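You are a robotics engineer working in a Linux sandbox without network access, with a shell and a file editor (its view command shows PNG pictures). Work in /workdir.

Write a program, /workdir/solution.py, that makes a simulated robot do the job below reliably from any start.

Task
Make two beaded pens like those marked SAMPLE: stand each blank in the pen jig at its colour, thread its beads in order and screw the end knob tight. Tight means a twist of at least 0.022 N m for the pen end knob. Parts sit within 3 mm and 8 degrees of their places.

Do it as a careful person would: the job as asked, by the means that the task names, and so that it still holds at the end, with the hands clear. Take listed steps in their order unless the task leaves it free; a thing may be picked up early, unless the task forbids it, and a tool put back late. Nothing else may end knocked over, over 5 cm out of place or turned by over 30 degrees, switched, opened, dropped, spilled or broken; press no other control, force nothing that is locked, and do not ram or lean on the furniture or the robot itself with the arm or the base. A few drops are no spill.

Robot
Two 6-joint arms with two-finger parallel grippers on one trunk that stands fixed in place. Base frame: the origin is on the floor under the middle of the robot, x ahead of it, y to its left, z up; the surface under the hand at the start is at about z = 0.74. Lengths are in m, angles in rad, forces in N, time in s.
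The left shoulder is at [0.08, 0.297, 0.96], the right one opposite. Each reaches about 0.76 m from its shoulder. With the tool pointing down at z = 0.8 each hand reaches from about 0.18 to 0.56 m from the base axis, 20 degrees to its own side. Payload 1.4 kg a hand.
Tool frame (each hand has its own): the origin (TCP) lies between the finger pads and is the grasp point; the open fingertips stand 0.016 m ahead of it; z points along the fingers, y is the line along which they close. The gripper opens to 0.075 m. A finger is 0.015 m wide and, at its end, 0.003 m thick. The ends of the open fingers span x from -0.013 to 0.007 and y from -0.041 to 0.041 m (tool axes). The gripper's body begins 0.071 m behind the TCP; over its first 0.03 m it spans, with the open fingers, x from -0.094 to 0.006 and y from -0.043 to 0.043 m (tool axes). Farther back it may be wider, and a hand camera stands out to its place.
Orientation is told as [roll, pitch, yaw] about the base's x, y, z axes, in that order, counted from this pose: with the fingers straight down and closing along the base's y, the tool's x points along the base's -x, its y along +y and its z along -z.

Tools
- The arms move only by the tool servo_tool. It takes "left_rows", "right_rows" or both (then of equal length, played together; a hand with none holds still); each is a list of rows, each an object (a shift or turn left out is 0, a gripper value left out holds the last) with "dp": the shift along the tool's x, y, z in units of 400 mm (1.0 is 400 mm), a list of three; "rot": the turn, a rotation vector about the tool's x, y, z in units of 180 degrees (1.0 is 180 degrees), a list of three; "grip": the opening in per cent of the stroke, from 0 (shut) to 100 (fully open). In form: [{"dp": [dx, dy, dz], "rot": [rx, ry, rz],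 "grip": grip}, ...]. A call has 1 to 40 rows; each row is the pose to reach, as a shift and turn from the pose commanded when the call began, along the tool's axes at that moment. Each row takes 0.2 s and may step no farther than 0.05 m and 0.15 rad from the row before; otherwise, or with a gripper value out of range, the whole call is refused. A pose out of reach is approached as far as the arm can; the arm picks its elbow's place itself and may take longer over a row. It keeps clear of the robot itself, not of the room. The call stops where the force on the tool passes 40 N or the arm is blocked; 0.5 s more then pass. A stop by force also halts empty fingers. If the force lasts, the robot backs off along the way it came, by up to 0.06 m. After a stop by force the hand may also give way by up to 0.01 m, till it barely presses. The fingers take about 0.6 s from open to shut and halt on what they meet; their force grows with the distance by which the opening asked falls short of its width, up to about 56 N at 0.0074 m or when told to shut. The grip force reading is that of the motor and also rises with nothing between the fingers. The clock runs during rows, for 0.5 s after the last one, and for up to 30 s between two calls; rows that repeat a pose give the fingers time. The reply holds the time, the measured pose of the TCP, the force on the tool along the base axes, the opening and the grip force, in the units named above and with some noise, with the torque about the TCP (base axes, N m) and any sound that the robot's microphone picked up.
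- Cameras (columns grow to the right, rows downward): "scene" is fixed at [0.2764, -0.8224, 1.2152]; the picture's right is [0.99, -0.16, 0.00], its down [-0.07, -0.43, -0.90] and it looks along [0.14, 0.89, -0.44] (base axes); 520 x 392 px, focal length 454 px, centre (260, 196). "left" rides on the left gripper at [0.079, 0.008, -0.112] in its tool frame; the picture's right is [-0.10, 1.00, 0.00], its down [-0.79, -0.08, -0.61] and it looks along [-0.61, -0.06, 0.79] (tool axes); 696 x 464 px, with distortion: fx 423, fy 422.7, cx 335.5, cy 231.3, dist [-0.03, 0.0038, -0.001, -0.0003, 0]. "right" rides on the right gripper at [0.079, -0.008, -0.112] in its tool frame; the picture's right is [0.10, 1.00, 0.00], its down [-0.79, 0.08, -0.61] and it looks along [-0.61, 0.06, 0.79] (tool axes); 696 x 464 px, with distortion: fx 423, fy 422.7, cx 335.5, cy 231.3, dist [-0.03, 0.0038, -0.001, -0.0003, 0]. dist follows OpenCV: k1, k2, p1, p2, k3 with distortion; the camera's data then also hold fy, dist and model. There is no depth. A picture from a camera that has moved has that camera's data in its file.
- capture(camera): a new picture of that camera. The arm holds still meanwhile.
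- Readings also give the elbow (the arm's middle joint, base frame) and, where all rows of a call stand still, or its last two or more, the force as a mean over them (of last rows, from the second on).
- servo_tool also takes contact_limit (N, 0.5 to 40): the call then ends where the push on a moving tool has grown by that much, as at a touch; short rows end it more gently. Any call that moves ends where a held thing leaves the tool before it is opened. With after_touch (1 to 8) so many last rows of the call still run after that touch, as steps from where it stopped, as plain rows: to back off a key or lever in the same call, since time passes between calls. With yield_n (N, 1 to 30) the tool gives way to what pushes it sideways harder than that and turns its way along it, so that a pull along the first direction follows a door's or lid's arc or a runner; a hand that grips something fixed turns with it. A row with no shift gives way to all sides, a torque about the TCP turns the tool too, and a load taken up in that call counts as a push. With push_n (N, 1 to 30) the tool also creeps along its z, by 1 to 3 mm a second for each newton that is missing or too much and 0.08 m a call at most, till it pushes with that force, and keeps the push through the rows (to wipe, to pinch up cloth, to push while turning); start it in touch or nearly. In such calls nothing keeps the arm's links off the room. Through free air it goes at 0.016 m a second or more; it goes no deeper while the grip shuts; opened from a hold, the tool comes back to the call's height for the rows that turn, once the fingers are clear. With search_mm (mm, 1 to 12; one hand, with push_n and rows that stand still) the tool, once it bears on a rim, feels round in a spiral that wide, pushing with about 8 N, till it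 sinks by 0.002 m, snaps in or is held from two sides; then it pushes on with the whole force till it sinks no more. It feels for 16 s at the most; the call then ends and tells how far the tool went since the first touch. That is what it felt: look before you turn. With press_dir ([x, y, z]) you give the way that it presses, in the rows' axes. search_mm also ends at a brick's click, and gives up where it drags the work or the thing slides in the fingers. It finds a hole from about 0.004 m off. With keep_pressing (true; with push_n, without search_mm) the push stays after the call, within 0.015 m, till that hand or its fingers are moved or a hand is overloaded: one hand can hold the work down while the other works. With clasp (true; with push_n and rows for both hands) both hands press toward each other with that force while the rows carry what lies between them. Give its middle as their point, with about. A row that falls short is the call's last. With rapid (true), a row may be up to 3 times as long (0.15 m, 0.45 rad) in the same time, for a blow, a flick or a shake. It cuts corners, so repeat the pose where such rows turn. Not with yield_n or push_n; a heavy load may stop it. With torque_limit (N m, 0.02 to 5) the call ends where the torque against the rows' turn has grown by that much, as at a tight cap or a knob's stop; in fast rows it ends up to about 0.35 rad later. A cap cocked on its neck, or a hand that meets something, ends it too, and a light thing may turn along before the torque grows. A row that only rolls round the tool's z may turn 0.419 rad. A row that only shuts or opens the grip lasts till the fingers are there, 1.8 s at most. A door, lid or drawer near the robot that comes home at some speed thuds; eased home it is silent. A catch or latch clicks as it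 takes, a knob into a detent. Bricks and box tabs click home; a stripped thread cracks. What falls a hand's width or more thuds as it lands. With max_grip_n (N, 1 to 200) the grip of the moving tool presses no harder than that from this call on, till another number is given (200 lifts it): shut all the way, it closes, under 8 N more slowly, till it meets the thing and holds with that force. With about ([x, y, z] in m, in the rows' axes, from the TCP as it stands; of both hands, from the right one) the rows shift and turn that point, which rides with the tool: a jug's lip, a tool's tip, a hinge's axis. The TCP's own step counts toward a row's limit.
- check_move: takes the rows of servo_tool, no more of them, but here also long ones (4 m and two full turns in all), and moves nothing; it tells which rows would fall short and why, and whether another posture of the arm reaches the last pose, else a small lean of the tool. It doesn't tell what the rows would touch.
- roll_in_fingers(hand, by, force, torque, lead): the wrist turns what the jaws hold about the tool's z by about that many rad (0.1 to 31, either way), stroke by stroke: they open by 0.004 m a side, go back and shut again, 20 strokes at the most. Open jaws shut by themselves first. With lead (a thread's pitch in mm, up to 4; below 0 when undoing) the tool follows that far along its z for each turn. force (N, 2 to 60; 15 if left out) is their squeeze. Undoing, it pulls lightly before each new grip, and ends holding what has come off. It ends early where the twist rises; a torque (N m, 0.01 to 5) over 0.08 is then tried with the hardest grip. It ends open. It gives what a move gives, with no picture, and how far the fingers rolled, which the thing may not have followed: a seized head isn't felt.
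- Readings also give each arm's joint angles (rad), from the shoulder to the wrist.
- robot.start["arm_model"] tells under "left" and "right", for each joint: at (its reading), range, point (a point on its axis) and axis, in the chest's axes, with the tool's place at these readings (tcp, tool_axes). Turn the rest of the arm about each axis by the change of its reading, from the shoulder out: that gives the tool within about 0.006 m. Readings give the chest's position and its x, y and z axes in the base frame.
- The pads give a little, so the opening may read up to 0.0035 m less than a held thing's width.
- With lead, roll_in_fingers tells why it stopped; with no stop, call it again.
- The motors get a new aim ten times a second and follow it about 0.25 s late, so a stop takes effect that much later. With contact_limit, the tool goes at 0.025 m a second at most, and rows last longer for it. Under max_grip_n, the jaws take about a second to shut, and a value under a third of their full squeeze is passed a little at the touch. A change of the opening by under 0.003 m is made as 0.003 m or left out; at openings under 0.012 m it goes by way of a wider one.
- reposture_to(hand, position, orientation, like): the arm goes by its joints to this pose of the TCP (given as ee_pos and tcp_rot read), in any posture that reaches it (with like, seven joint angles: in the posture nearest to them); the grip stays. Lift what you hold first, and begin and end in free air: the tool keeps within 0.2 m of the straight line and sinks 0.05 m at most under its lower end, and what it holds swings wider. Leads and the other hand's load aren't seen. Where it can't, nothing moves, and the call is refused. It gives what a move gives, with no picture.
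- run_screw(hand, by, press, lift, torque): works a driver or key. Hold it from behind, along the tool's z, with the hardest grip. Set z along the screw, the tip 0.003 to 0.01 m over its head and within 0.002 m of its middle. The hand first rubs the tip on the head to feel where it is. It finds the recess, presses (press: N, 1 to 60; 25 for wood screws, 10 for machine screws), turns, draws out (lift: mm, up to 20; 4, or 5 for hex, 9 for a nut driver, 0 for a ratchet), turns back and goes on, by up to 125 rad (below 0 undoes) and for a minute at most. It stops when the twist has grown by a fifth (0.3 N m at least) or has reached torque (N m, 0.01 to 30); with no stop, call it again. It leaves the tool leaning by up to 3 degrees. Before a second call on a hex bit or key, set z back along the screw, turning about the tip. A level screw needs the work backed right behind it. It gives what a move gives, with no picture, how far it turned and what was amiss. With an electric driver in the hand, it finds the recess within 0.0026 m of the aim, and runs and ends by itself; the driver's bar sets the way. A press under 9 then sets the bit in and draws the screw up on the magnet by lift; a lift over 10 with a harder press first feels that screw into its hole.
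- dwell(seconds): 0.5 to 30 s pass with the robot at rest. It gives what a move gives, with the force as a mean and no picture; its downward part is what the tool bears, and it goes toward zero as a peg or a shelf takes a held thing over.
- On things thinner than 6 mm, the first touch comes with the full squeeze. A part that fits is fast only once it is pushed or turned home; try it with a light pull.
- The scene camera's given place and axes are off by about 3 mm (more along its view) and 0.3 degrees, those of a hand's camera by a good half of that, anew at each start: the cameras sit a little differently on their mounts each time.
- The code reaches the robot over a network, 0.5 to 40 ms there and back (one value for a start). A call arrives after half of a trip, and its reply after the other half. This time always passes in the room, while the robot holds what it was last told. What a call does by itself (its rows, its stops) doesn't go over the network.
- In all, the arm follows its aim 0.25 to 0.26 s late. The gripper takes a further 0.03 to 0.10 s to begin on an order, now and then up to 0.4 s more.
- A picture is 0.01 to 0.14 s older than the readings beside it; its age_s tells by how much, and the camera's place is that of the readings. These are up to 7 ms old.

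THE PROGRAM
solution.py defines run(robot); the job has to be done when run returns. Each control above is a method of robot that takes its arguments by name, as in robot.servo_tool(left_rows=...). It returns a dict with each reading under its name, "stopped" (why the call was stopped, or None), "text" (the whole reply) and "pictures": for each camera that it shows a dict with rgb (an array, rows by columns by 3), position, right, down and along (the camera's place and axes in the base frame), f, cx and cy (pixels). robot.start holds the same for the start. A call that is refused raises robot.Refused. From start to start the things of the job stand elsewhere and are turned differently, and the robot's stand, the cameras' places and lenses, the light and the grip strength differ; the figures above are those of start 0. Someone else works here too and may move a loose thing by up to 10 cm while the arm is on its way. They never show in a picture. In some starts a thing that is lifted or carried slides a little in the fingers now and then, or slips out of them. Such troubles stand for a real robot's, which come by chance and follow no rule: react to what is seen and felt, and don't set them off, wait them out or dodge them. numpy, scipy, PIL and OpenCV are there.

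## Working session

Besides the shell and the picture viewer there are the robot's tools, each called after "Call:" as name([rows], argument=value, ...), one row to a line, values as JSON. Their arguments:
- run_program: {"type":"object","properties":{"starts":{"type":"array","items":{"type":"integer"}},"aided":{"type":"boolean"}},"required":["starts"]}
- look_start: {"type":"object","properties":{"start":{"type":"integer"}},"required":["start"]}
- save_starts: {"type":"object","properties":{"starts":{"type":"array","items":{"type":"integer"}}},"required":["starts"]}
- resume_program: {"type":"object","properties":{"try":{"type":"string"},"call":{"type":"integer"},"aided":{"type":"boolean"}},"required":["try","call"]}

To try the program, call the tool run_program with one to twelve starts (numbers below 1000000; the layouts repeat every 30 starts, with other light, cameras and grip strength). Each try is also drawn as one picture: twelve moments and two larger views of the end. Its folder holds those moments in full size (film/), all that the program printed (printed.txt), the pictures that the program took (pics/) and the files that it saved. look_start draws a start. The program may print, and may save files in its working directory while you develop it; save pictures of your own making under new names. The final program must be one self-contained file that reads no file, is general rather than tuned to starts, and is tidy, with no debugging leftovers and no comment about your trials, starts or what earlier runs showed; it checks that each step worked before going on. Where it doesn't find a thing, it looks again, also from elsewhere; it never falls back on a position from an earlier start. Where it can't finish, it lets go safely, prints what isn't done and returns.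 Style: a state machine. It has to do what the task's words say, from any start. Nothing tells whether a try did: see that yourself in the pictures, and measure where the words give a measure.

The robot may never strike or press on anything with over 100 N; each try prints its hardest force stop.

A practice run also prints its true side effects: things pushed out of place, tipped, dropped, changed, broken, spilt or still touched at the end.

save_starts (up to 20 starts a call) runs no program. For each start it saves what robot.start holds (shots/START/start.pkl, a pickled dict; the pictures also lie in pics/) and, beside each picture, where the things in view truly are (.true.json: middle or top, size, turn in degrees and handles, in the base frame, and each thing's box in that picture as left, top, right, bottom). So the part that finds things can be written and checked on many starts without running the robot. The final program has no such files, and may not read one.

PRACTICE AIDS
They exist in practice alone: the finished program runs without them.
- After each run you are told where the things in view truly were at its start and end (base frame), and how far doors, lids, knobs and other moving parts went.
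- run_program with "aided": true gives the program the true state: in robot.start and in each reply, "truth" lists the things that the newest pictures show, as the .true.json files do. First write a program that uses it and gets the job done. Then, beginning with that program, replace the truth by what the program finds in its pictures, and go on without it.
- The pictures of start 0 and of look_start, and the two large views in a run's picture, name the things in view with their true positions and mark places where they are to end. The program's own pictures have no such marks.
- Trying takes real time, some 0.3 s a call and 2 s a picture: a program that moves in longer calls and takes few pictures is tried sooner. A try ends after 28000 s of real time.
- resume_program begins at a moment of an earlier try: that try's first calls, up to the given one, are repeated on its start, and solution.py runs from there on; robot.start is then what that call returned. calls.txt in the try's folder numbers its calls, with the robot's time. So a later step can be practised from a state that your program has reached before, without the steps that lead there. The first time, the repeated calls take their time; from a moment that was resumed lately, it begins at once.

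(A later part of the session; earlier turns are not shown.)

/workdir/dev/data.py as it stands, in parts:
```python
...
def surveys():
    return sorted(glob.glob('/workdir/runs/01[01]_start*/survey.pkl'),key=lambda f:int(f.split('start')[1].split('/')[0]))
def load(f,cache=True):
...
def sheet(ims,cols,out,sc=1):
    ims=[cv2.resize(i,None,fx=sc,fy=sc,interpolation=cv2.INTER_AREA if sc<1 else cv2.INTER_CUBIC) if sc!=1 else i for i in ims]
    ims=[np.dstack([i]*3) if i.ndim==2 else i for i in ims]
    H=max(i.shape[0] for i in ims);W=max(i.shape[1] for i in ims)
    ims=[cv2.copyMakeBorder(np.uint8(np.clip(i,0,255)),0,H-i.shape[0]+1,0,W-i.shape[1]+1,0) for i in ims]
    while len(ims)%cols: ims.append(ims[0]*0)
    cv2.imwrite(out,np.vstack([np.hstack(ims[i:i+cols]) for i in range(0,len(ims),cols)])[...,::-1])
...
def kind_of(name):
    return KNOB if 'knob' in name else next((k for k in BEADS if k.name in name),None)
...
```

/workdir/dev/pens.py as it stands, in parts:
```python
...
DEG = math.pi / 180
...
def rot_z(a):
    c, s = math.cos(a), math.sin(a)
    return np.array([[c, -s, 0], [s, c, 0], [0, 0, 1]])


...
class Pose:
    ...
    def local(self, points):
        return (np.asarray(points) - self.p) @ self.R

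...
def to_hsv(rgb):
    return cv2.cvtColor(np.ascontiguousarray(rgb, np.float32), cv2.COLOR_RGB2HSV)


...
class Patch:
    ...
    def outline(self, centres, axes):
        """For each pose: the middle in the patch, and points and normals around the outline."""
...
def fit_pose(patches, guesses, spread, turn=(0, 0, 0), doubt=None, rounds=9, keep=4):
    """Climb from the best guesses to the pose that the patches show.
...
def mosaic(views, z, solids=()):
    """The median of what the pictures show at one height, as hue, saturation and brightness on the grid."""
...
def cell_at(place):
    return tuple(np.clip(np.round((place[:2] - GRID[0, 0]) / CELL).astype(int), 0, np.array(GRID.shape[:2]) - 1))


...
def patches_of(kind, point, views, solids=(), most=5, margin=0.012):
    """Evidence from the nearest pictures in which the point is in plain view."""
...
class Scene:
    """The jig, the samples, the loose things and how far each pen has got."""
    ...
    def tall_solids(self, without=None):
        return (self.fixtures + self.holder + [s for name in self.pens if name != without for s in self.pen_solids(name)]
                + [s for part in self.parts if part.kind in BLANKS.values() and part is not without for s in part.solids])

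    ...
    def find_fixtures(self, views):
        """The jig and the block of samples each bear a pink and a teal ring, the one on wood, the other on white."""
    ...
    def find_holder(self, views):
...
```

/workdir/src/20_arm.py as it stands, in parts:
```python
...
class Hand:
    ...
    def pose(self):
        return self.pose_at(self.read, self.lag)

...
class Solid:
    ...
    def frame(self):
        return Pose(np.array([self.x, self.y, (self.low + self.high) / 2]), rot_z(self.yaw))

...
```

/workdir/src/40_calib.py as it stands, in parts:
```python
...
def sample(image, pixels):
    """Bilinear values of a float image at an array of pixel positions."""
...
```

View /workdir/tmp/a.png

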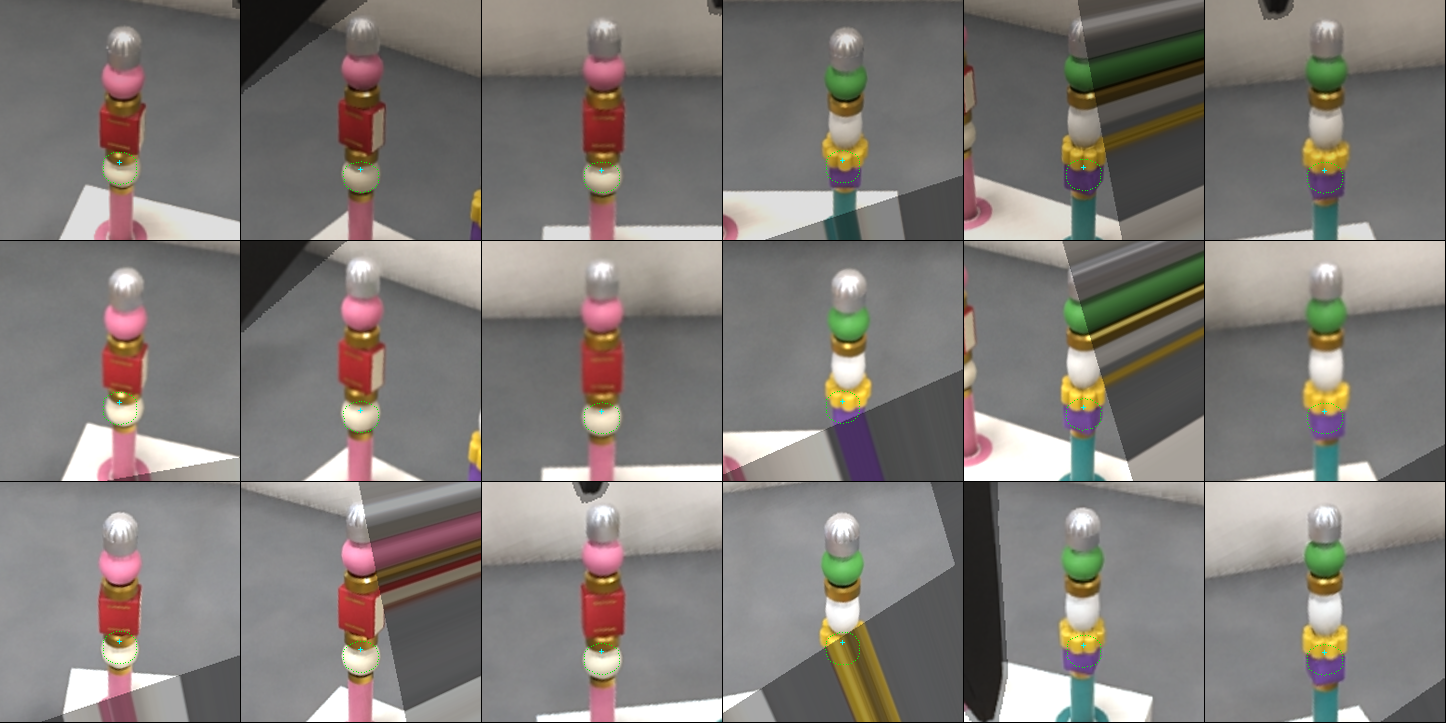

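```bash
cd /workdir && cat > tmp/t.py <<'E'
import sys;sys.path.insert(0,'dev')
from data import *
S={}
for f in surveys():
    hands,views,truth=load(f)
    for t in truth:
        k=kind_of(t['name'])
        if not k or t['tilt']>3:continue
        c=np.array(t['centre'])
        for p in patches_of(k,c,views,most=6):
            F=fit_pose([p],[Pose(c,rot_z(t['yaw']*DEG))],p.frame.R*[.0015,.0015,0],rounds=4)
            m,r,_=p.outline(p.frame.local(F.pose.p[None]),(p.frame.R.T@F.pose.R)[None])
            if F.seen<.95:continue
            u=np.median(p.rgb.max(2));h=to_hsv(sample(p.rgb*(100/np.clip(u,40,125)),np.concatenate([m+r*s for s in(.4,.6,.8)])))
            h=h.reshape(-1,3);h[:,0]=(h[:,0]-k.colour.hue+180)%360-180+k.colour.hue
            S.setdefault(k.name,[]).append(np.r_[np.median(h,0),np.percentile(h[:,2],[15,85])])
for k,v in S.items():
    v=np.array(v);print(k,len(v),*[np.percentile(v[:,i],[2,20,50,80,98]).round(2 if i==1 else 0) for i in range(5)])
E
python tmp/t.py 2>&1 | tail -12
```

```text
cream ball 38 [35. 39. 40. 45. 97.] [0.04 0.1  0.15 0.18 0.22] [121. 159. 177. 199. 229.] [ 66. 105. 132. 150. 171.] [146. 173. 207. 226. 247.]
gold spacer 161 [34. 40. 41. 43. 58.] [0.06 0.51 0.64 0.67 0.71] [ 87. 114. 137. 182. 241.] [ 53.  62.  81. 112. 161.] [116. 134. 158. 206. 266.]
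red book 50 [-2. -1. -1. -0.  0.] [0.63 0.67 0.69 0.71 0.73] [ 82.  90. 110. 147. 174.] [ 58.  65.  76.  92. 121.] [133. 167. 180. 192. 201.]
pink ball 62 [334. 339. 342. 344. 346.] [0.38 0.4  0.42 0.44 0.45] [130. 146. 168. 193. 207.] [ 77.  90. 119. 149. 162.] [153. 176. 200. 215. 225.]
purple cube 50 [267. 269. 270. 272. 275.] [0.45 0.47 0.48 0.5  0.51] [ 77. 100. 118. 147. 181.] [ 49.  57.  70.  93. 140.] [155. 165. 171. 175. 194.]
yellow daisy 45 [45. 46. 49. 53. 66.] [0.2  0.54 0.61 0.68 0.73] [114. 140. 179. 199. 214.] [ 71.  86. 124. 173. 200.] [139. 179. 196. 211. 220.]
white barrel 50 [-147.   17.   31.   35.   40.] [0.02 0.03 0.04 0.08 0.43] [111. 131. 141. 178. 223.] [ 75.  91. 101. 141. 190.] [149. 169. 188. 220. 247.]
green ball 61 [ 38. 110. 112. 113. 115.] [0.44 0.46 0.48 0.49 0.51] [ 92. 104. 113. 128. 149.] [ 44.  58.  78.  90. 116.] [130. 138. 144. 153. 179.]
end knob 112 [-140.  -91.  -39.    4.   20.] [0.03 0.04 0.04 0.05 0.07] [ 91. 103. 116. 138. 186.] [ 63.  70.  77.  87. 123.] [167. 180. 195. 216. 250.]
blue ball 60 [219. 219. 220. 220. 221.] [0.57 0.6  0.62 0.63 0.64] [ 84. 131. 149. 172. 187.] [ 43.  87. 106. 127. 151.] [128. 176. 185. 201. 209.]
orange cube 46 [23. 24. 25. 27. 30.] [0.45 0.66 0.7  0.73 0.75] [125. 149. 177. 215. 233.] [ 70.  91. 112. 132. 174.] [169. 184. 220. 233. 247.]
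```

```bash
cd /workdir && cat > tmp/t.py <<'E'
import sys;sys.path.insert(0,'dev')
from data import *
ims=[]
for f in surveys():
    hands,views,truth=load(f);sc=Scene();sc.find_fixtures(views);sc.find_holder(views)
    M=[mosaic(views,z,sc.tall_solids()) for z in(.752,.76)]
    for t in truth:
        if 'knob' in t['name']:
            i,j=cell_at(np.array(t['centre']))
            for m in M: ims.append(cv2.cvtColor(m[i-14:i+15,j-14:j+15],cv2.COLOR_HSV2RGB)*1.3)
sheet(ims,12,'tmp/a.png',4)
E
rm -f tmp/a.png; python tmp/t.py 2>&1 | tail
```

```text
Traceback (most recent call last):
  File "/workdir/tmp/t.py", line 5, in <module>
    hands,views,truth=load(f);sc=Scene();sc.find_fixtures(views);sc.find_holder(views)
                                         ~~~~~~~~~~~~~~~~^^^^^^^
  File "/workdir/dev/pens.py", line 1101, in find_fixtures
    raise Setback('the jig or the samples are not seen clearly')
pens.Setback: the jig or the samples are not seen clearly
```

View /workdir/tmp/a.png

```text
The path /workdir/tmp/a.png does not exist. Please provide a valid path.
```

```bash
cd /workdir; ls; ls src dev runs; wc -l src/*; cat src/00_head* src/10_geom* src/20_arm*
```

```text
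dev
pics
runs
shots
solution.py
src
start0
tmp
dev:
__pycache__
base.py
build.sh
crop.py
data.py
kfit.py
mont.py
pens.py
sfm.py
tscene.py
xp.py

runs:
002_start1
004_start0
005_start0
005_start1
005_start8
006_start0
006_start1
007_start0
007_start1
008_start0
009_start0
010_start0
011_start1
011_start10
011_start11
011_start16
011_start17
011_start18
011_start2
011_start22
011_start28
011_start5
011_start8
012_start0
013_start0
014_start0
015_start0
016_start0
017_start0
018_start0
019_start0
020_start0

src:
00_head.py
10_geom.py
20_arm.py
30_rig.py
40_calib.py
50_parts.py
60_scene.py
   28 src/00_head.py
  100 src/10_geom.py
  211 src/20_arm.py
  278 src/30_rig.py
  122 src/40_calib.py
  203 src/50_parts.py
  270 src/60_scene.py
 1212 total
"""Make two beaded pens: stand the blanks in the jig, thread the beads, screw the knobs on.

The arms calibrate themselves from their own pictures, find every part by fitting
its shape to what the cameras show, and line parts up with the rod while one hand
holds the part and the other hand's camera watches from the side.
"""
import dataclasses
import itertools
import math
from dataclasses import dataclass

import cv2
import numpy as np
from scipy import ndimage
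from scipy.sparse.csgraph import shortest_path
from scipy.spatial.distance import cdist
from scipy.spatial.transform import Rotation

MM = 1e-3
DEG = math.pi / 180
UP = np.array([0.0, 0.0, 1.0])
TABLE = 0.74


class Setback(Exception):
    """A step did not work out and has to be tried again or given up."""


# ---------------------------------------------------------------- geometry

def rot_x(a):
    c, s = math.cos(a), math.sin(a)
    return np.array([[1, 0, 0], [0, c, -s], [0, s, c]])


def rot_y(a):
    c, s = math.cos(a), math.sin(a)
    return np.array([[c, 0, s], [0, 1, 0], [-s, 0, c]])


def rot_z(a):
    c, s = math.cos(a), math.sin(a)
    return np.array([[c, -s, 0], [s, c, 0], [0, 0, 1]])


def rot_exp(vector):
    return cv2.Rodrigues(np.asarray(vector, float))[0]


def rot_log(matrix):
    return Rotation.from_matrix(matrix).as_rotvec()


def norm(v):
    return np.linalg.norm(v, axis=-1)


def unit(v):
    v = np.asarray(v, float)
    return v / np.maximum(norm(v), 1e-12)[..., None]


def angle_between(a, b):
    return math.acos(np.clip(unit(a) @ unit(b), -1, 1))


def swing(a, b):
    """The smallest rotation that takes direction a to direction b."""
    axis = np.cross(a, b)
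    if norm(axis) < 1e-9:
        axis = np.cross(a, [0.3, 0.5, 0.8])
    return rot_exp(unit(axis) * angle_between(a, b))


def wrap(a):
    return (a + math.pi) % (2 * math.pi) - math.pi


def level(v):
    return np.array([v[0], v[1], 0.0])


def heading(v):
    return math.atan2(v[1], v[0])


def intersect(origins, directions):
    """The point nearest to a bundle of rays."""
    d = unit(directions)
    across = np.eye(3) - d[:, :, None] * d[:, None, :]
    return np.linalg.solve(across.sum(0) + 1e-9 * np.eye(3), np.einsum('nij,nj->i', across, origins))


@dataclass
class Pose:
    p: np.ndarray
    R: np.ndarray

    def __matmul__(self, other):
        return Pose(self.p + self.R @ other.p, self.R @ other.R)

    def inverse(self):
        return Pose(-self.R.T @ self.p, self.R.T)

    def apply(self, points):
        return np.asarray(points) @ self.R.T + self.p

    def local(self, points):
        return (np.asarray(points) - self.p) @ self.R

    def shifted(self, shift):
        return Pose(self.p + shift, self.R)

    def turned(self, R, about):
        return Pose(about + R @ (self.p - about), R @ self.R)

    def toward(self, other, t):
        return Pose(self.p + t * (other.p - self.p), self.R @ rot_exp(t * rot_log(self.R.T @ other.R)))


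FINGERS_DOWN = np.diag([-1.0, 1.0, -1.0])


def attitude(yaw, pitch, roll=0.0):
    """Tool axes for fingers that point down, raised by pitch toward the heading yaw."""
    return rot_z(yaw) @ rot_y(-pitch) @ rot_x(roll) @ FINGERS_DOWN


# ---------------------------------------------------------------- arm model

JOINT_LOW = np.array([-2.583, -1.536, 0.26, -1.536, 0.035, -2.059])
JOINT_HIGH = np.array([3.019, 2.059, 3.054, 1.536, 3.107, 2.059])
UPPER_ARM = 0.264
FOREARM = np.array([-0.06, 0.0, 0.245])
WRIST_LINK = 0.074
WRIST_TO_TCP = np.array([0.044, 0.0, 0.1663])
JOINT_SAG = np.array([0.0, 0.04, 0.04, 0.45, 0.55, 0.0]) * DEG      # per N m of gravity load
JOINT_PLAY = np.array([0.11, 0.0, 0.0, 0.09, 0.09, 0.0]) * DEG
CAMERA_TURN = {'left': [-0.49604, -0.54753, 1.60175], 'right': [-0.53352, -0.48400, 1.41570]}
FULL_GAP = 0.075
FINGER_TIP = 0.0153
# Sections through a finger in tool axes: z, x of the back edge, x of the front edge, thickness.
FINGER_SECTIONS = np.array([[FINGER_TIP, -0.0058, 0.006, 0.0028], [-0.011, -0.0262, 0.006, 0.0073],
                            [-0.035, -0.050, 0.007, 0.022], [-0.052, -0.094, 0.007, 0.035],
                            [-0.062, -0.094, 0.007, 0.035]])


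def finger_corners(gap, sign, first=0, last=None):
    return np.array([[x, sign * (gap / 2 + y), z] for z, back, front, thick in FINGER_SECTIONS[first:last]
                     for x in (back, front) for y in (0, thick)])


def finger_spheres():
    """Spheres (x, y from the pad, z, radius) that fill one finger."""
    spheres = []
    for z in (0.0141, 0.0115, 0.0085, 0.005, 0.001, -0.0035, -0.009, -0.015, -0.022, -0.031, -0.042, -0.054):
        back, front, thick = (np.interp(-z, -FINGER_SECTIONS[:, 0], FINGER_SECTIONS[:, i]) for i in (1, 2, 3))
        radius = min(thick / 2, 0.009)
        count = math.ceil((front - back - 2 * radius) / (1.8 * radius)) + 1
        for x in np.linspace(back + radius, front - radius, count):
            spheres += [(x, y, z, radius) for y in {radius, thick - radius}]
    return np.array(spheres)


FINGER_SPHERES = finger_spheres()
BODY_SPHERES = np.array([(x, y, -0.075, 0.016) for x in (-0.08, -0.055, -0.03, -0.005) for y in (-0.035, 0, 0.035)]
                        + [(-0.044, 0, z, 0.032) for z in (-0.11, -0.14, -0.17)]
                        + [(x, 0, -0.12, 0.01) for x in (0.0, 0.02, 0.04, 0.06)])


class Hand:
    """One arm: its kinematics, its calibration and what it was last told and last read."""

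    def __init__(self, name, chest):
        self.name = name
        self.side = 1 if name == 'left' else -1
        self.base = np.array([0.06, 0.3 * self.side, 0.0]) + chest
        self.tool_at_zero = np.array([[1.0, 0, 0], [0, 0, -self.side], [0, self.side, 0]])
        self.mount = Pose(np.array([0.079, 0.0078 * self.side, -0.1124]), rot_exp(CAMERA_TURN[name]))
        self.offsets = np.zeros(6)      # true minus read zero of each joint
        self.shift = np.zeros(3)        # true minus read place of the whole arm
        self.gain = np.ones(3)          # takes the colour cast out of its camera's pictures
        self.lag = 0.0          # the side of its play on which the first joint rests
        self.told = None        # commanded joint angles
        self.read = None        # joint angles that the motors report
        self.gap = FULL_GAP
        self.rest = self.solve(Pose(np.array([0.29, 0.33 * self.side, 1.0]), attitude(0, 0.3)))
        self.load = np.zeros((0, 4))    # spheres, in tool axes, around what the fingers hold

    def chain(self, q):
        """The tool pose, and a point on and the direction of each joint's axis."""
        plane = rot_z(-self.side * q[0])
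        link = plane @ rot_y(q[1] + q[2] + q[3])
        shoulder = self.base + 0.02 * plane[:, 0]
        elbow = shoulder + plane @ rot_y(q[1])[:, 2] * UPPER_ARM
        knuckle = elbow + plane @ rot_y(q[1] + q[2]) @ FOREARM
        wrist = knuckle + link[:, 2] * WRIST_LINK
        flange = link @ rot_x(-self.side * q[4])
        R = flange @ rot_y(q[5]) @ self.tool_at_zero
        points = np.array([self.base, shoulder, elbow, knuckle, wrist, wrist])
        axes = np.array([-self.side * UP, *[plane[:, 1]] * 3, -self.side * link[:, 0], flange[:, 1]])
        return Pose(wrist + R @ WRIST_TO_TCP, R), points, axes

    def solve(self, pose):
        """Joint angles of the ideal arm for a tool pose; None out of reach."""
        wrist = pose.p - pose.R @ WRIST_TO_TCP - self.base
        azimuth = heading(wrist)
        R = rot_z(-azimuth) @ pose.R
        yaw = math.acos(min(1.0, max(-1.0, -self.side * R[1, 2])))
        pitch = (math.atan2(R[0, 2], R[2, 2]) + 1) % (2 * math.pi) - 1
        out = math.hypot(wrist[0], wrist[1]) - 0.02 - WRIST_LINK * math.sin(pitch)
        high = wrist[2] - WRIST_LINK * math.cos(pitch)
        forearm = math.hypot(FOREARM[0], FOREARM[2])
        cosine = (out ** 2 + high ** 2 - UPPER_ARM ** 2 - forearm ** 2) / (2 * UPPER_ARM * forearm)
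        if abs(cosine) > 1:
            return None
        bend = math.acos(cosine)
        shoulder = math.atan2(out, high) - math.atan2(forearm * math.sin(bend), UPPER_ARM + forearm * cosine)
        elbow = bend - math.atan2(FOREARM[0], FOREARM[2])
        rest = (rot_y(pitch) @ rot_x(-self.side * yaw)).T @ R @ self.tool_at_zero.T
        return np.array([-self.side * azimuth, shoulder, elbow, pitch - shoulder - elbow, yaw,
                         math.atan2(rest[0, 2], rest[0, 0])])

    def error(self, q):
        """True minus read joint angles: the zero offsets and the give under gravity."""
        tool, points, axes = self.chain(q)
        masses = np.array([1.3, 1.0, 0.45, 1.1])
        centres = np.array([points[1:3].mean(0), points[2:4].mean(0), points[3:5].mean(0),
                            points[4] + 0.058 * tool.R[:, 2]])
        load = np.zeros(6)
        for j in range(1, 5):
            lever = masses[j - 1:] @ (centres[j - 1:] - points[j])
            load[j] = 9.81 * (axes[j, 1] * lever[0] - axes[j, 0] * lever[1])
        return self.offsets + JOINT_SAG * load + JOINT_PLAY * np.tanh(load / 0.05)

    def true_joints(self, q, lag=0.0):
        true = q + self.error(q)
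        true[0] -= lag * JOINT_PLAY[0]
        return true

    def pose_at(self, q, lag=0.0):
        return self.chain(self.true_joints(q, lag))[0].shifted(self.shift)

    @property
    def pose(self):
        return self.pose_at(self.read, self.lag)

    @property
    def aim(self):
        return self.pose_at(self.told)

    def joints_for(self, pose, margin=0.03):
        """The joint angles to command so that the tool truly gets there; None out of reach."""
        q = self.solve(pose.shifted(-self.shift))
        if q is None:
            return None
        q = q - self.error(q)
        return q if self.freedom(q) > margin else None

    @staticmethod
    def freedom(q):
        return min((q - JOINT_LOW).min(), (JOINT_HIGH - q).min())

    def tool_spheres(self, gap):
        fingers = [(FINGER_SPHERES + [0, gap / 2, 0, 0]) * [1, sign, 1, 1] for sign in (-1, 1)]
        camera = np.r_[self.mount.apply([0, 0, -0.012]), 0.018]
        return np.vstack([*fingers, BODY_SPHERES, camera, self.load])

    def spheres(self, q, gap):
        """Spheres (x, y, z, radius) around fingers, gripper, camera and arm at commanded angles q."""
        tool, points, axes = self.chain(self.true_joints(q))
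        local = self.tool_spheres(gap)
        motor = -self.side * axes[4]
        links = [(*(points[4] + d * motor), 0.037) for d in (0.045, 0.07)]
        for a, b, count, radius in ((4, 3, 3, 0.04), (3, 2, 8, 0.045), (2, 1, 6, 0.05)):
            links += [(*point, radius) for point in np.linspace(points[a], points[b], count)[1:]]
        return np.vstack([np.c_[tool.apply(local[:, :3]), local[:, 3]], links]) + np.r_[self.shift, 0]


@dataclass
class Solid:
    """An upright box, grown sideways by a radius; with no length and width it is a cylinder."""
    x: float
    y: float
    low: float
    high: float
    radius: float = 0.0
    length: float = 0.0
    width: float = 0.0
    yaw: float = 0.0

    @classmethod
    def around(cls, points):
        (x, y), (length, width), degrees = cv2.minAreaRect(np.float32(points[:, :2]))
        return cls(x, y, points[:, 2].min(), points[:, 2].max(), 0.0, length, width, degrees * DEG)

    @property
    def frame(self):
        return Pose(np.array([self.x, self.y, (self.low + self.high) / 2]), rot_z(self.yaw))

    @property
    def halves(self):
        return np.array([self.length / 2 + self.radius, self.width / 2 + self.radius, (self.high - self.low) / 2])

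    @property
    def corners(self):
        return self.frame.apply(np.array(list(itertools.product((-1, 1), repeat=3))) * self.halves)

    def may_hide(self, point, eye):
        """False where the point and the eye lie outside the same face."""
        a, b = self.frame.local([point, eye])
        return not ((np.minimum(abs(a), abs(b)) > self.halves) & (a * b > 0)).any()


class Space:
    """The table and the solids on it."""

    def __init__(self, solids=()):
        rows = [(s.x, s.y, s.low, s.high, s.radius, s.length / 2, s.width / 2, s.yaw) for s in solids]
        self.solids = np.array(rows).reshape(-1, 8)

    def distances(self, spheres):
        """How far each sphere is from each solid."""
        x, y, low, high, radius, length, width, yaw = self.solids.T
        dx, dy, z = spheres[:, :1] - x, spheres[:, 1:2] - y, spheres[:, 2:3]
        along, across = abs(dx * np.cos(yaw) + dy * np.sin(yaw)) - length, abs(dy * np.cos(yaw) - dx * np.sin(yaw)) - width
        side = np.hypot(np.maximum(along, 0), np.maximum(across, 0)) + np.minimum(np.maximum(along, across), 0) - radius
        over = np.maximum(z - high, low - z)
        return np.hypot(np.maximum(side, 0), np.maximum(over, 0)) + np.minimum(np.maximum(side, over), 0) - spheres[:, 3:]

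    def clearance(self, spheres, table=True):
        floor = (spheres[:, 2] - spheres[:, 3]).min() - TABLE if table else 1.0
        return min(floor, self.distances(spheres).min(initial=1.0))


def separation(a, b):
    """The smallest gap between two sets of spheres."""
    return (cdist(a[:, :3], b[:, :3]) - a[:, 3:] - b[:, 3]).min()
```

```bash
cd /workdir; cat src/30_rig* src/40_calib*
```

```text
# ---------------------------------------------------------------- pictures and motion

class View:
    """A picture, the pose of its camera and where the hands were."""

    def __init__(self, picture, name, hands):
        self.name = name
        self.rgb = np.asarray(picture['rgb'])
        self.focal = np.array([picture['f'], picture.get('fy', picture['f'])])
        self.centre = np.array([picture['cx'], picture['cy']])
        self.dist = np.array(picture.get('dist', np.zeros(5)), float)
        axes = Rotation.from_matrix(np.array([picture[k] for k in ('right', 'down', 'along')]).T).as_matrix()
        self.camera = Pose(np.array(picture['position'], float), axes)
        self.arms = {h.name: (h.read.copy(), h.lag, h.gap) for h in hands}
        self.tools = {}
        self.place(hands)

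    def place(self, hands):
        """Work out the true poses of the tools and of the camera from the calibration."""
        for hand in hands:
            q, lag, gap = self.arms[hand.name]
            self.tools[hand.name] = (hand.pose_at(q, lag), gap)
            if hand.name == self.name:
                self.camera = self.tools[hand.name][0] @ hand.mount
                self.gain = hand.gain

    def balanced(self):
        """The picture with the colour cast taken out, so that the table is a grey of 100."""
        return np.minimum(self.rgb * self.gain.astype(np.float32), np.float32(255 * self.gain.min()))

    def project(self, points):
        local = self.camera.local(points)
        xy = np.clip(local[..., :2] / np.maximum(local[..., 2:], 5 * MM), -2, 2)
        x, y = xy[..., 0], xy[..., 1]
        k1, k2, p1, p2, _ = self.dist
        r2 = x * x + y * y
        radial = 1 + k1 * r2 + k2 * r2 * r2
        bent = np.stack([x * radial + 2 * p1 * x * y + p2 * (r2 + 2 * x * x),
                         y * radial + p1 * (r2 + 2 * y * y) + 2 * p2 * x * y], -1)
        return bent * self.focal + self.centre

    def sight(self, pixels):
        """Unit directions of pixels in the camera's axes."""
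        pixels = np.asarray(pixels, float)
        xy = cv2.undistortPoints(((pixels - self.centre) / self.focal).reshape(-1, 1, 2), np.eye(3), self.dist)
        xy = xy.reshape(pixels.shape)
        return unit(np.concatenate([xy, np.ones_like(xy[..., :1])], -1))

    def rays(self, pixels):
        return self.sight(pixels) @ self.camera.R.T

    def at_height(self, pixels, z):
        rays = self.rays(pixels)
        return self.camera.p + rays * ((z - self.camera.p[2]) / np.minimum(rays[..., 2:], -1e-3))

    def scale(self, point):
        """Pixels per metre at a point."""
        return self.focal[0] / max(self.camera.local(point)[2], 0.01)

    def inside(self, pixels, border=0):
        size = np.array(self.rgb.shape[1::-1])
        return ((pixels >= border) & (pixels <= size - 1 - border)).all(-1)

    def mask(self, solids, grow=0):
        """The pixels that these convex solids, each given by its corners, cover."""
        mask = np.zeros(self.rgb.shape[:2], np.uint8)
        for corners in solids:
            if (self.camera.local(corners)[:, 2] > 0.01).all():
                hull = cv2.convexHull(self.project(corners).astype(np.float32))
                cv2.fillConvexPoly(mask, np.int32(np.round(hull * 16)), 1, shift=4)
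        if grow:
            mask = cv2.dilate(mask, cv2.getStructuringElement(cv2.MORPH_ELLIPSE, (2 * grow + 1,) * 2))
        return mask > 0

    def cover(self, grow=0, behind=None):
        """The pixels that the grippers hide, but for the finger (hand's name, side) that is behind."""
        solids = []
        for name, (tool, gap) in self.tools.items():
            own = [finger_corners(gap, sign, i, i + 2) for sign in (-1, 1) if (name, sign) != behind
                   for i in range(len(FINGER_SECTIONS) - 1)]
            own.append(np.array(list(itertools.product((-0.094, 0.009), (-0.05, 0.05), (-0.06, -0.09)))))
            if name != self.name:
                own.append(np.array(list(itertools.product((-0.075, -0.013), (-0.03, 0.03), (-0.09, -0.24)))))
            solids += [tool.apply(corners) for corners in own]
        return self.mask(solids, grow)

    def table_colour(self):
        """The usual colour of the table in this picture; None where it shows too little of it."""
        pixels = np.moveaxis(np.mgrid[4:self.rgb.shape[1]:8, 4:self.rgb.shape[0]:8], 0, -1).reshape(-1, 2)
        x, y, _ = self.at_height(pixels, TABLE).T
        pixels = pixels[(x > 0.24) & (x < 0.74) & (abs(y) < 0.55) & ~self.cover(6)[pixels[:, 1], pixels[:, 0]]]
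        return np.median(self.rgb[pixels[:, 1], pixels[:, 0]], 0) + 0.5 if len(pixels) > 100 else None


class Rig:
    """Sends joint paths to the robot as tool rows and keeps track of its readings."""

    def __init__(self, robot):
        self.robot = robot
        chest = np.array([0.0, 0.0, round(robot.start['chest position'][2], 2)])
        self.hands = [Hand('left', chest), Hand('right', chest)]
        self.left, self.right = self.hands
        self.note(robot.start)
        for hand in self.hands:
            hand.told = hand.read.copy()

    def other(self, hand):
        return self.right if hand is self.left else self.left

    def note(self, reply):
        self.reply = reply
        for hand in self.hands:
            R = Rotation.from_euler('xyz', reply[f'{hand.name}_tcp_rot']).as_matrix() @ FINGERS_DOWN
            pose = Pose(np.array(reply[f'{hand.name}_ee_pos'], float), R)
            q = np.array(reply[f'{hand.name}_joint angles'], float)[[0, 1, 3, 4, 5, 6]]
            tool, points, axes = hand.chain(q)
            jacobian = np.vstack([np.cross(axes, tool.p - points).T / 0.15, axes.T / 0.7, np.eye(6)])
            q += np.linalg.lstsq(jacobian, np.r_[(pose.p - tool.p) / 0.15, rot_log(R @ tool.R.T) / 0.7, np.zeros(6)],
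                                 rcond=None)[0]
            if hand.read is not None:
                hand.lag = float(np.clip(hand.lag + (q[0] - hand.read[0]) / JOINT_PLAY[0], -1, 1))
            hand.read = q
            hand.gap = reply[f'{hand.name}_finger_gap']

    def look(self, name):
        return View(self.robot.capture(camera=name)['pictures'][name], name, self.hands)

    def send(self, paths, gaps=None, **options):
        """Play joint paths of equal length, one row a waypoint. Returns why the robot stopped, if it did."""
        length = len(next(iter(paths.values())))
        for first in range(0, length, 40):
            rows = {}
            for hand, path in paths.items():
                origin = hand.chain(hand.told)[0].inverse()
                steps = [origin @ hand.chain(q)[0] for q in path[first:first + 40]]
                grip = {'grip': float(np.clip(100 * gaps[hand] / FULL_GAP, 0, 100))} if gaps and hand in gaps else {}
                rows[f'{hand.name}_rows'] = [{'dp': (s.p / 0.4).tolist(), 'rot': (rot_log(s.R) / math.pi).tolist(), **grip}
                                             for s in steps]
            self.note(self.robot.servo_tool(**rows, **options))
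            stopped = self.reply['stopped']
            for hand, path in paths.items():
                played = [hand.told] + path[first:first + 40]
                hand.told = self.progress(hand, played) if stopped else played[-1].copy()
            if stopped:
                return stopped
        return None

    @staticmethod
    def progress(hand, path):
        """The point of a joint path at which a stopped hand stands."""
        fine = np.concatenate([np.linspace(a, b, 25) for a, b in zip(path, path[1:])])
        here = hand.chain(hand.read)[0].p
        return min(fine, key=lambda q: norm(hand.chain(q)[0].p - here) + 0.01 * norm(q - hand.read))

    @staticmethod
    def sweep(hand, start, end, step=0.035):
        """Waypoints on the straight joint path, each within a row's reach of the one before."""
        count = 1
        while True:
            path = list(np.linspace(start, end, count + 1))
            tools = [hand.chain(q)[0] for q in path]
            excess = max(max(norm(b.p - a.p) / step, norm(rot_log(a.R.T @ b.R)) / 0.135)
                         for a, b in zip(tools, tools[1:]))
            if excess <= 1:
                return path[1:]
            count = max(count + 1, int(count * excess))

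    def move_together(self, targets, gaps=None):
        paths = {hand: self.sweep(hand, hand.told, q) for hand, q in targets.items()}
        length = max(map(len, paths.values()))
        return self.send({hand: list(np.linspace(hand.told, q, length + 1)[1:]) for hand, q in targets.items()}, gaps)

    def route(self, hand, goal, space, gap):
        """Corners of a joint path to goal that keeps clear of the solids and of the other arm; None if there is none."""
        other = self.other(hand)
        theirs = other.spheres(other.told, other.gap)

        def room(q):
            spheres = hand.spheres(q, gap)
            return min(space.clearance(spheres), separation(spheres, theirs) - 0.008)

        ends = [(hand.pose_at(q), room(q)) for q in (hand.told, goal)]

        def free(a, b):
            for q in self.sweep(hand, a, b, 0.008):
                tcp = hand.pose_at(q).p
                if room(q) < min(0.02, *(left - MM + 0.2 * norm(tcp - end.p) for end, left in ends)):
                    return False
            return True

        corners = [hand.told, goal, hand.rest, hand.solve(Pose(np.array([0.4, 0.25 * hand.side, 1.05]), attitude(0, 0.8)))]
        for (end, _), rise, back in itertools.product(ends, (0, 0.05, 0.12, 0.23), (0, 0.06, 0.14)):
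            q = hand.joints_for(end.shifted(rise * UP - back * unit(level(end.p - hand.base))))
            if q is not None and rise + back and room(q) > 0.008:
                corners.append(q)
        places = np.array([np.r_[hand.pose_at(q).p, 0.1 * q] for q in corners])
        cost = cdist(places, places) + 0.05
        checked = set()
        while True:
            before = shortest_path(cost, indices=0, return_predecessors=True)[1]
            if before[1] < 0:
                return None
            way = [1]
            while way[0]:
                way.insert(0, before[way[0]])
            legs = [leg for leg in zip(way, way[1:]) if leg not in checked]
            blocked = next((leg for leg in legs if not free(corners[leg[0]], corners[leg[1]]) or checked.add(leg)), None)
            if blocked is None:
                return [corners[k] for k in way[1:]]
            cost[blocked] = cost[blocked[::-1]] = np.inf

    def travel(self, hand, goal, space, gap=None):
        corners = self.route(hand, goal, space, max(hand.gap, gap or 0))
        if corners is None:
            raise Setback(f'no free way for the {hand.name} hand')
        path = []
        for start, end in zip([hand.told] + corners, corners):
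            path += self.sweep(hand, start, end) + [end]
        stopped = self.send({hand: path}, None if gap is None else {hand: gap})
        if stopped:
            raise Setback(f'the {hand.name} hand was stopped: {stopped}')

    def line(self, hand, start, end, step):
        """Joint waypoints that take the tool straight from one pose to another."""
        count = max(1, math.ceil(max(norm(end.p - start.p) / step, norm(rot_log(start.R.T @ end.R)) / 0.1)))
        path = [hand.joints_for(start.toward(end, t), 0.0) for t in np.linspace(0, 1, count + 1)[1:]]
        if any(q is None for q in path):
            raise Setback(f'out of reach for the {hand.name} hand')
        return path

    def glide(self, hand, *poses, step=0.01, gap=None, **options):
        path = []
        for start, end in zip((hand.aim,) + poses, poses):
            path += self.line(hand, start, end, step)
        return self.send({hand: path}, None if gap is None else {hand: gap}, **options)

    def settle(self, hand, goal, tolerance, hop=0.016, tries=8):
        """Come down on goal again and again, aiming off by what friction took, till the tool stands there."""
        target, above = hand.joints_for(goal, 0.0), hand.joints_for(goal.shifted(hop * UP), 0.0)
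        if target is None or above is None:
            raise Setback(f'out of reach for the {hand.name} hand')
        bias = np.zeros(6)
        for attempt in range(tries):
            path = self.sweep(hand, hand.told, above + bias) + list(np.linspace(above, target, 3) + bias)
            if self.send({hand: path}):
                raise Setback(f'the {hand.name} hand was stopped')
            miss = hand.pose.p - goal.p
            if norm(miss * [1, 1, 0.35]) < tolerance * (1 + 0.15 * attempt):
                break
            bias -= (0.8 if attempt < 2 else 0.5) * (hand.read - target)

    def grip(self, hand, gap, **options):
        self.send({hand: [hand.told]}, {hand: gap}, **options)

    def viewpoints(self, hand, target, space, merit, ranges, slopes, other_at=None, spare=0.025):
        """Joint angles from which the hand's camera sees target, the best by merit(sight line, range) first."""
        other = self.other(hand)
        theirs = other.spheres(other.told if other_at is None else other_at, other.gap)
        options = []
        for bearing, slope, reach in itertools.product(np.arange(0, 360, 12) * DEG, slopes, ranges):
            sight = attitude(bearing, math.pi / 2 - slope)
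            for dip, lean in itertools.product((0.15, -0.08, -0.3), (0, -0.45, 0.45)):
                R = sight @ rot_z(lean) @ rot_y(dip - math.asin(hand.mount.R[0, 2]))
                pose = Pose(target - reach * sight[:, 2] - R @ hand.mount.p, R)
                q = hand.solve(pose)
                if q is not None and hand.freedom(q) > 0.12:
                    worth = merit(sight[:, 2], reach) - 0.1 * abs(lean) - 0.1 * abs(dip) - 0.03 * norm(q - hand.told)
                    options.append((worth, pose, sight[:, 2], reach))
        for _, pose, sight, reach in sorted(options, key=lambda option: -option[0]):
            q = hand.joints_for(pose)
            if q is None:
                continue
            spheres = hand.spheres(q, FULL_GAP)
            beam = np.array([(*(target - d * sight), 0.004 + 0.03 * d) for d in np.arange(spare, reach, 0.008)])
            if (min(space.clearance(spheres), separation(spheres, theirs) - 0.012) > 0.015
                    and min(space.clearance(beam, False), separation(beam, theirs)) > 0):
                yield q

# ---------------------------------------------------------------- self-calibration

# Survey poses of the left hand, mirrored for the right: x, y, z, yaw, pitch, roll (degrees).
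SURVEY = [(0.27, 0.37, 0.92, 10, -22, 0), (0.41, 0.40, 0.93, 15, -8, 0), (0.50, 0.36, 1.00, -10, 12, 8),
          (0.38, 0.42, 0.95, -40, 5, -12), (0.45, 0.24, 0.99, -60, 27, -8), (0.54, 0.19, 1.02, -20, 28, 0),
          (0.45, 0.15, 1.02, -15, 35, 12), (0.41, 0.10, 0.97, 5, 0, -14), (0.34, 0.10, 0.91, -30, -12, 0),
          (0.24, 0.12, 0.91, -20, -18, 5), (0.31, 0.12, 0.86, -30, 25, 10), (0.35, 0.20, 0.88, -75, 20, 0),
          (0.36, 0.17, 0.95, -15, 48, -10), (0.29, 0.29, 0.90, 20, 12, 10)]
ARM_SPREAD = np.r_[np.array([0.45, 0.4, 0.4, 2.5, 1.5, 3.0]) * DEG, [1.0 * MM] * 3]    # joint offsets and shift


def sample(image, pixels):
    """Bilinear values of a float image at an array of pixel positions."""
    shape = pixels.shape[:-1]
    grid = pixels.reshape(-1, shape[-1], 2).astype(np.float32)
    parts = [cv2.remap(image, grid[i:i + 30000], None, cv2.INTER_LINEAR, borderMode=cv2.BORDER_REPLICATE)
             for i in range(0, len(grid), 30000)]
    return np.concatenate(parts).reshape(shape + image.shape[2:])


def fit_gain(hand, views):
    colours = [colour for colour in (view.table_colour() for view in views) if colour is not None]
    hand.gain = 100 / np.median(colours, 0)


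def fit_mount(hand, views):
    """Shift the camera on its mount till the model's fingertips cover those in its pictures."""
    grey = np.mean([np.log(v.rgb.mean(2) + 10) for v in views], 0).astype(np.float32)
    grey = cv2.GaussianBlur(grey, (0, 0), 0.8)
    view = views[0]
    (_, back, front, thick), (z1, back1, front1, thick1) = FINGER_SECTIONS[:2]
    edges = [((back1, 0, z1), (back, 0, FINGER_TIP), 14), ((back, 0, FINGER_TIP), (front, 0, FINGER_TIP), 8),
             ((front, 0, FINGER_TIP), (front, thick, FINGER_TIP), 8),
             ((front, thick, FINGER_TIP), (front1, thick1, z1), 16)]
    tool, gap = view.tools[hand.name]
    points, normals = [], []
    for sign, (a, b, count) in itertools.product((-1, 1), edges):
        line = (np.linspace(a, b, count + 2)[1:-1] + [0, gap / 2, 0]) * [1, sign, 1]
        along = unit(np.diff(view.project(tool.apply(line[[0, -1]])), axis=0)[0])
        points.append(tool.apply(line))
        normals += [sign * np.array([along[1], -along[0]])] * count
    points, normals = np.vstack(points), np.array(normals)
    best = np.zeros(3)
    for step, reach in ((0.5 * MM, 10), (0.12 * MM, 5)):
        shifts = best + step * np.array(list(itertools.product(range(-reach, reach + 1), repeat=3)))
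        pixels = view.project(points - (shifts @ tool.R.T)[:, None])
        contrast = sample(grey, pixels + normals) - sample(grey, pixels - normals)
        best = shifts[np.argmax(np.tanh(contrast / 0.6).mean(1) - 0.002 * (norm(shifts) / MM) ** 2 / 4)]
    hand.mount = hand.mount.shifted(best)


def match_views(views):
    """Pairs of sight lines that show the same feature: first view, second view, and both directions."""
    sift = cv2.SIFT_create(700, contrastThreshold=0.02, enable_precise_upscale=True)
    features = []
    for view in views:
        free = np.uint8(~view.cover(10))
        points, codes = sift.detectAndCompute(cv2.cvtColor(view.rgb, cv2.COLOR_RGB2GRAY), free)
        keep = [i for i, point in enumerate(points) if point.size < 14]
        features.append((view.sight([points[i].pt for i in keep]), np.sqrt(codes[keep] / codes[keep].sum(1)[:, None]))
                        if len(keep) > 10 else None)
    pairs = []
    for i, j in itertools.combinations([k for k, f in enumerate(features) if f], 2):
        likeness = features[i][1] @ features[j][1].T
        best = likeness.argmax(1)
        second, first = np.sqrt(np.maximum(2 - 2 * np.partition(likeness, -2, axis=1)[:, -2:], 0)).T
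        good = np.flatnonzero((first < 0.75 * second) & (first < 0.4) & (likeness.argmax(0)[best] == np.arange(len(best))))
        good = good[np.argsort(first[good])][:60]
        pairs += [(i, j, *features[i][0][k], *features[j][0][best[k]]) for k in good]
    pairs = np.array(pairs).reshape(-1, 8)
    return pairs[:, 0].astype(int), pairs[:, 1].astype(int), pairs[:, 2:5], pairs[:, 5:]


def fit_offsets(hands, views):
    """Find the joints' zero offsets that make all sight lines to common features meet.

    Returns the share of the matches that the fit explains and their number."""
    i, j, sight_i, sight_j = match_views(views)
    owner = [[hand.name for hand in hands].index(view.name) for view in views]
    wobble = np.array([0.08, 0.04, 0.04, 0.06, 0.06, 0.08]) * DEG
    spread = np.r_[ARM_SPREAD, ARM_SPREAD, np.tile(wobble, len(views))]
    x = np.zeros(len(spread))
    for tolerance in np.r_[np.geomspace(0.08, 0.0015, 18), [0.0015] * 4]:
        places, axes, moves = [], [], np.zeros((len(views), 6, len(x)))
        anchors = []
        for hand, own in zip(hands, (x[:9], x[9:18])):
            # The readings of an arm are nearly true at the spot of the table that lies ahead of its shoulder.
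            spot = Pose(np.array([0.48, 0.3 * hand.side, TABLE]), FINGERS_DOWN)
            hand.offsets = own[:6].copy()
            tool, points, joints = hand.chain(hand.true_joints(hand.solve(spot)))
            hand.shift = spot.p - tool.p + own[6:]
            anchors.append(np.c_[-np.cross(joints, tool.p - points).T, np.eye(3)])
        for n, (view, k) in enumerate(zip(views, owner)):
            own = slice(18 + 6 * n, 24 + 6 * n)
            tool, points, joints = hands[k].chain(hands[k].true_joints(*view.arms[view.name][:2]) + x[own])
            camera = tool @ hands[k].mount
            places.append(camera.p + hands[k].shift)
            axes.append(camera.R)
            moves[n, :, own] = moves[n, :, 9 * k:9 * k + 6] = np.vstack([joints.T, np.cross(joints, camera.p - points).T])
            moves[n, 3:, 9 * k:9 * k + 9] += anchors[k]
        places, axes = np.array(places), np.array(axes)
        a, b = np.einsum('nij,nj->ni', axes[i], sight_i), np.einsum('nij,nj->ni', axes[j], sight_j)
        base = places[j] - places[i]
        normal = np.cross(a, b)
        range_a = (np.cross(base, b) * normal).sum(1) / (norm(normal) ** 2 + 1e-9)
        range_b = (np.cross(base, a) * normal).sum(1) / (norm(normal) ** 2 + 1e-9)
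        size = np.hypot(norm(np.cross(base, a)), norm(np.cross(base, b))) + 1e-6
        miss = (base * normal).sum(1) / size
        sound = (np.minimum(range_a, range_b) > 0.06) & (places[i, 2] + range_a * a[:, 2] > TABLE - 0.02 - 3 * tolerance)
        weight = sound / (1 + (miss / tolerance) ** 2) / tolerance
        flat = miss[:, None] / size[:, None]
        by_base = normal - flat * (2 * base - a * (a * base).sum(1)[:, None] - b * (b * base).sum(1)[:, None])
        by_i = np.c_[np.cross(a, np.cross(b, base) + flat * base * (a * base).sum(1)[:, None]), -by_base]
        by_j = np.c_[np.cross(b, np.cross(base, a) + flat * base * (b * base).sum(1)[:, None]), by_base]
        rows = (np.einsum('nk,nkm->nm', by_i, moves[i]) + np.einsum('nk,nkm->nm', by_j, moves[j])) * (weight / size)[:, None]
        x -= np.linalg.solve(0.3 * rows.T @ rows + np.diag(spread ** -2), 0.3 * rows.T @ (weight * miss) + x / spread ** 2)
    for view in views:
        view.place(hands)
    explained = sound & (abs(miss) < 0.003)
    return explained.mean(), explained.sum()
```

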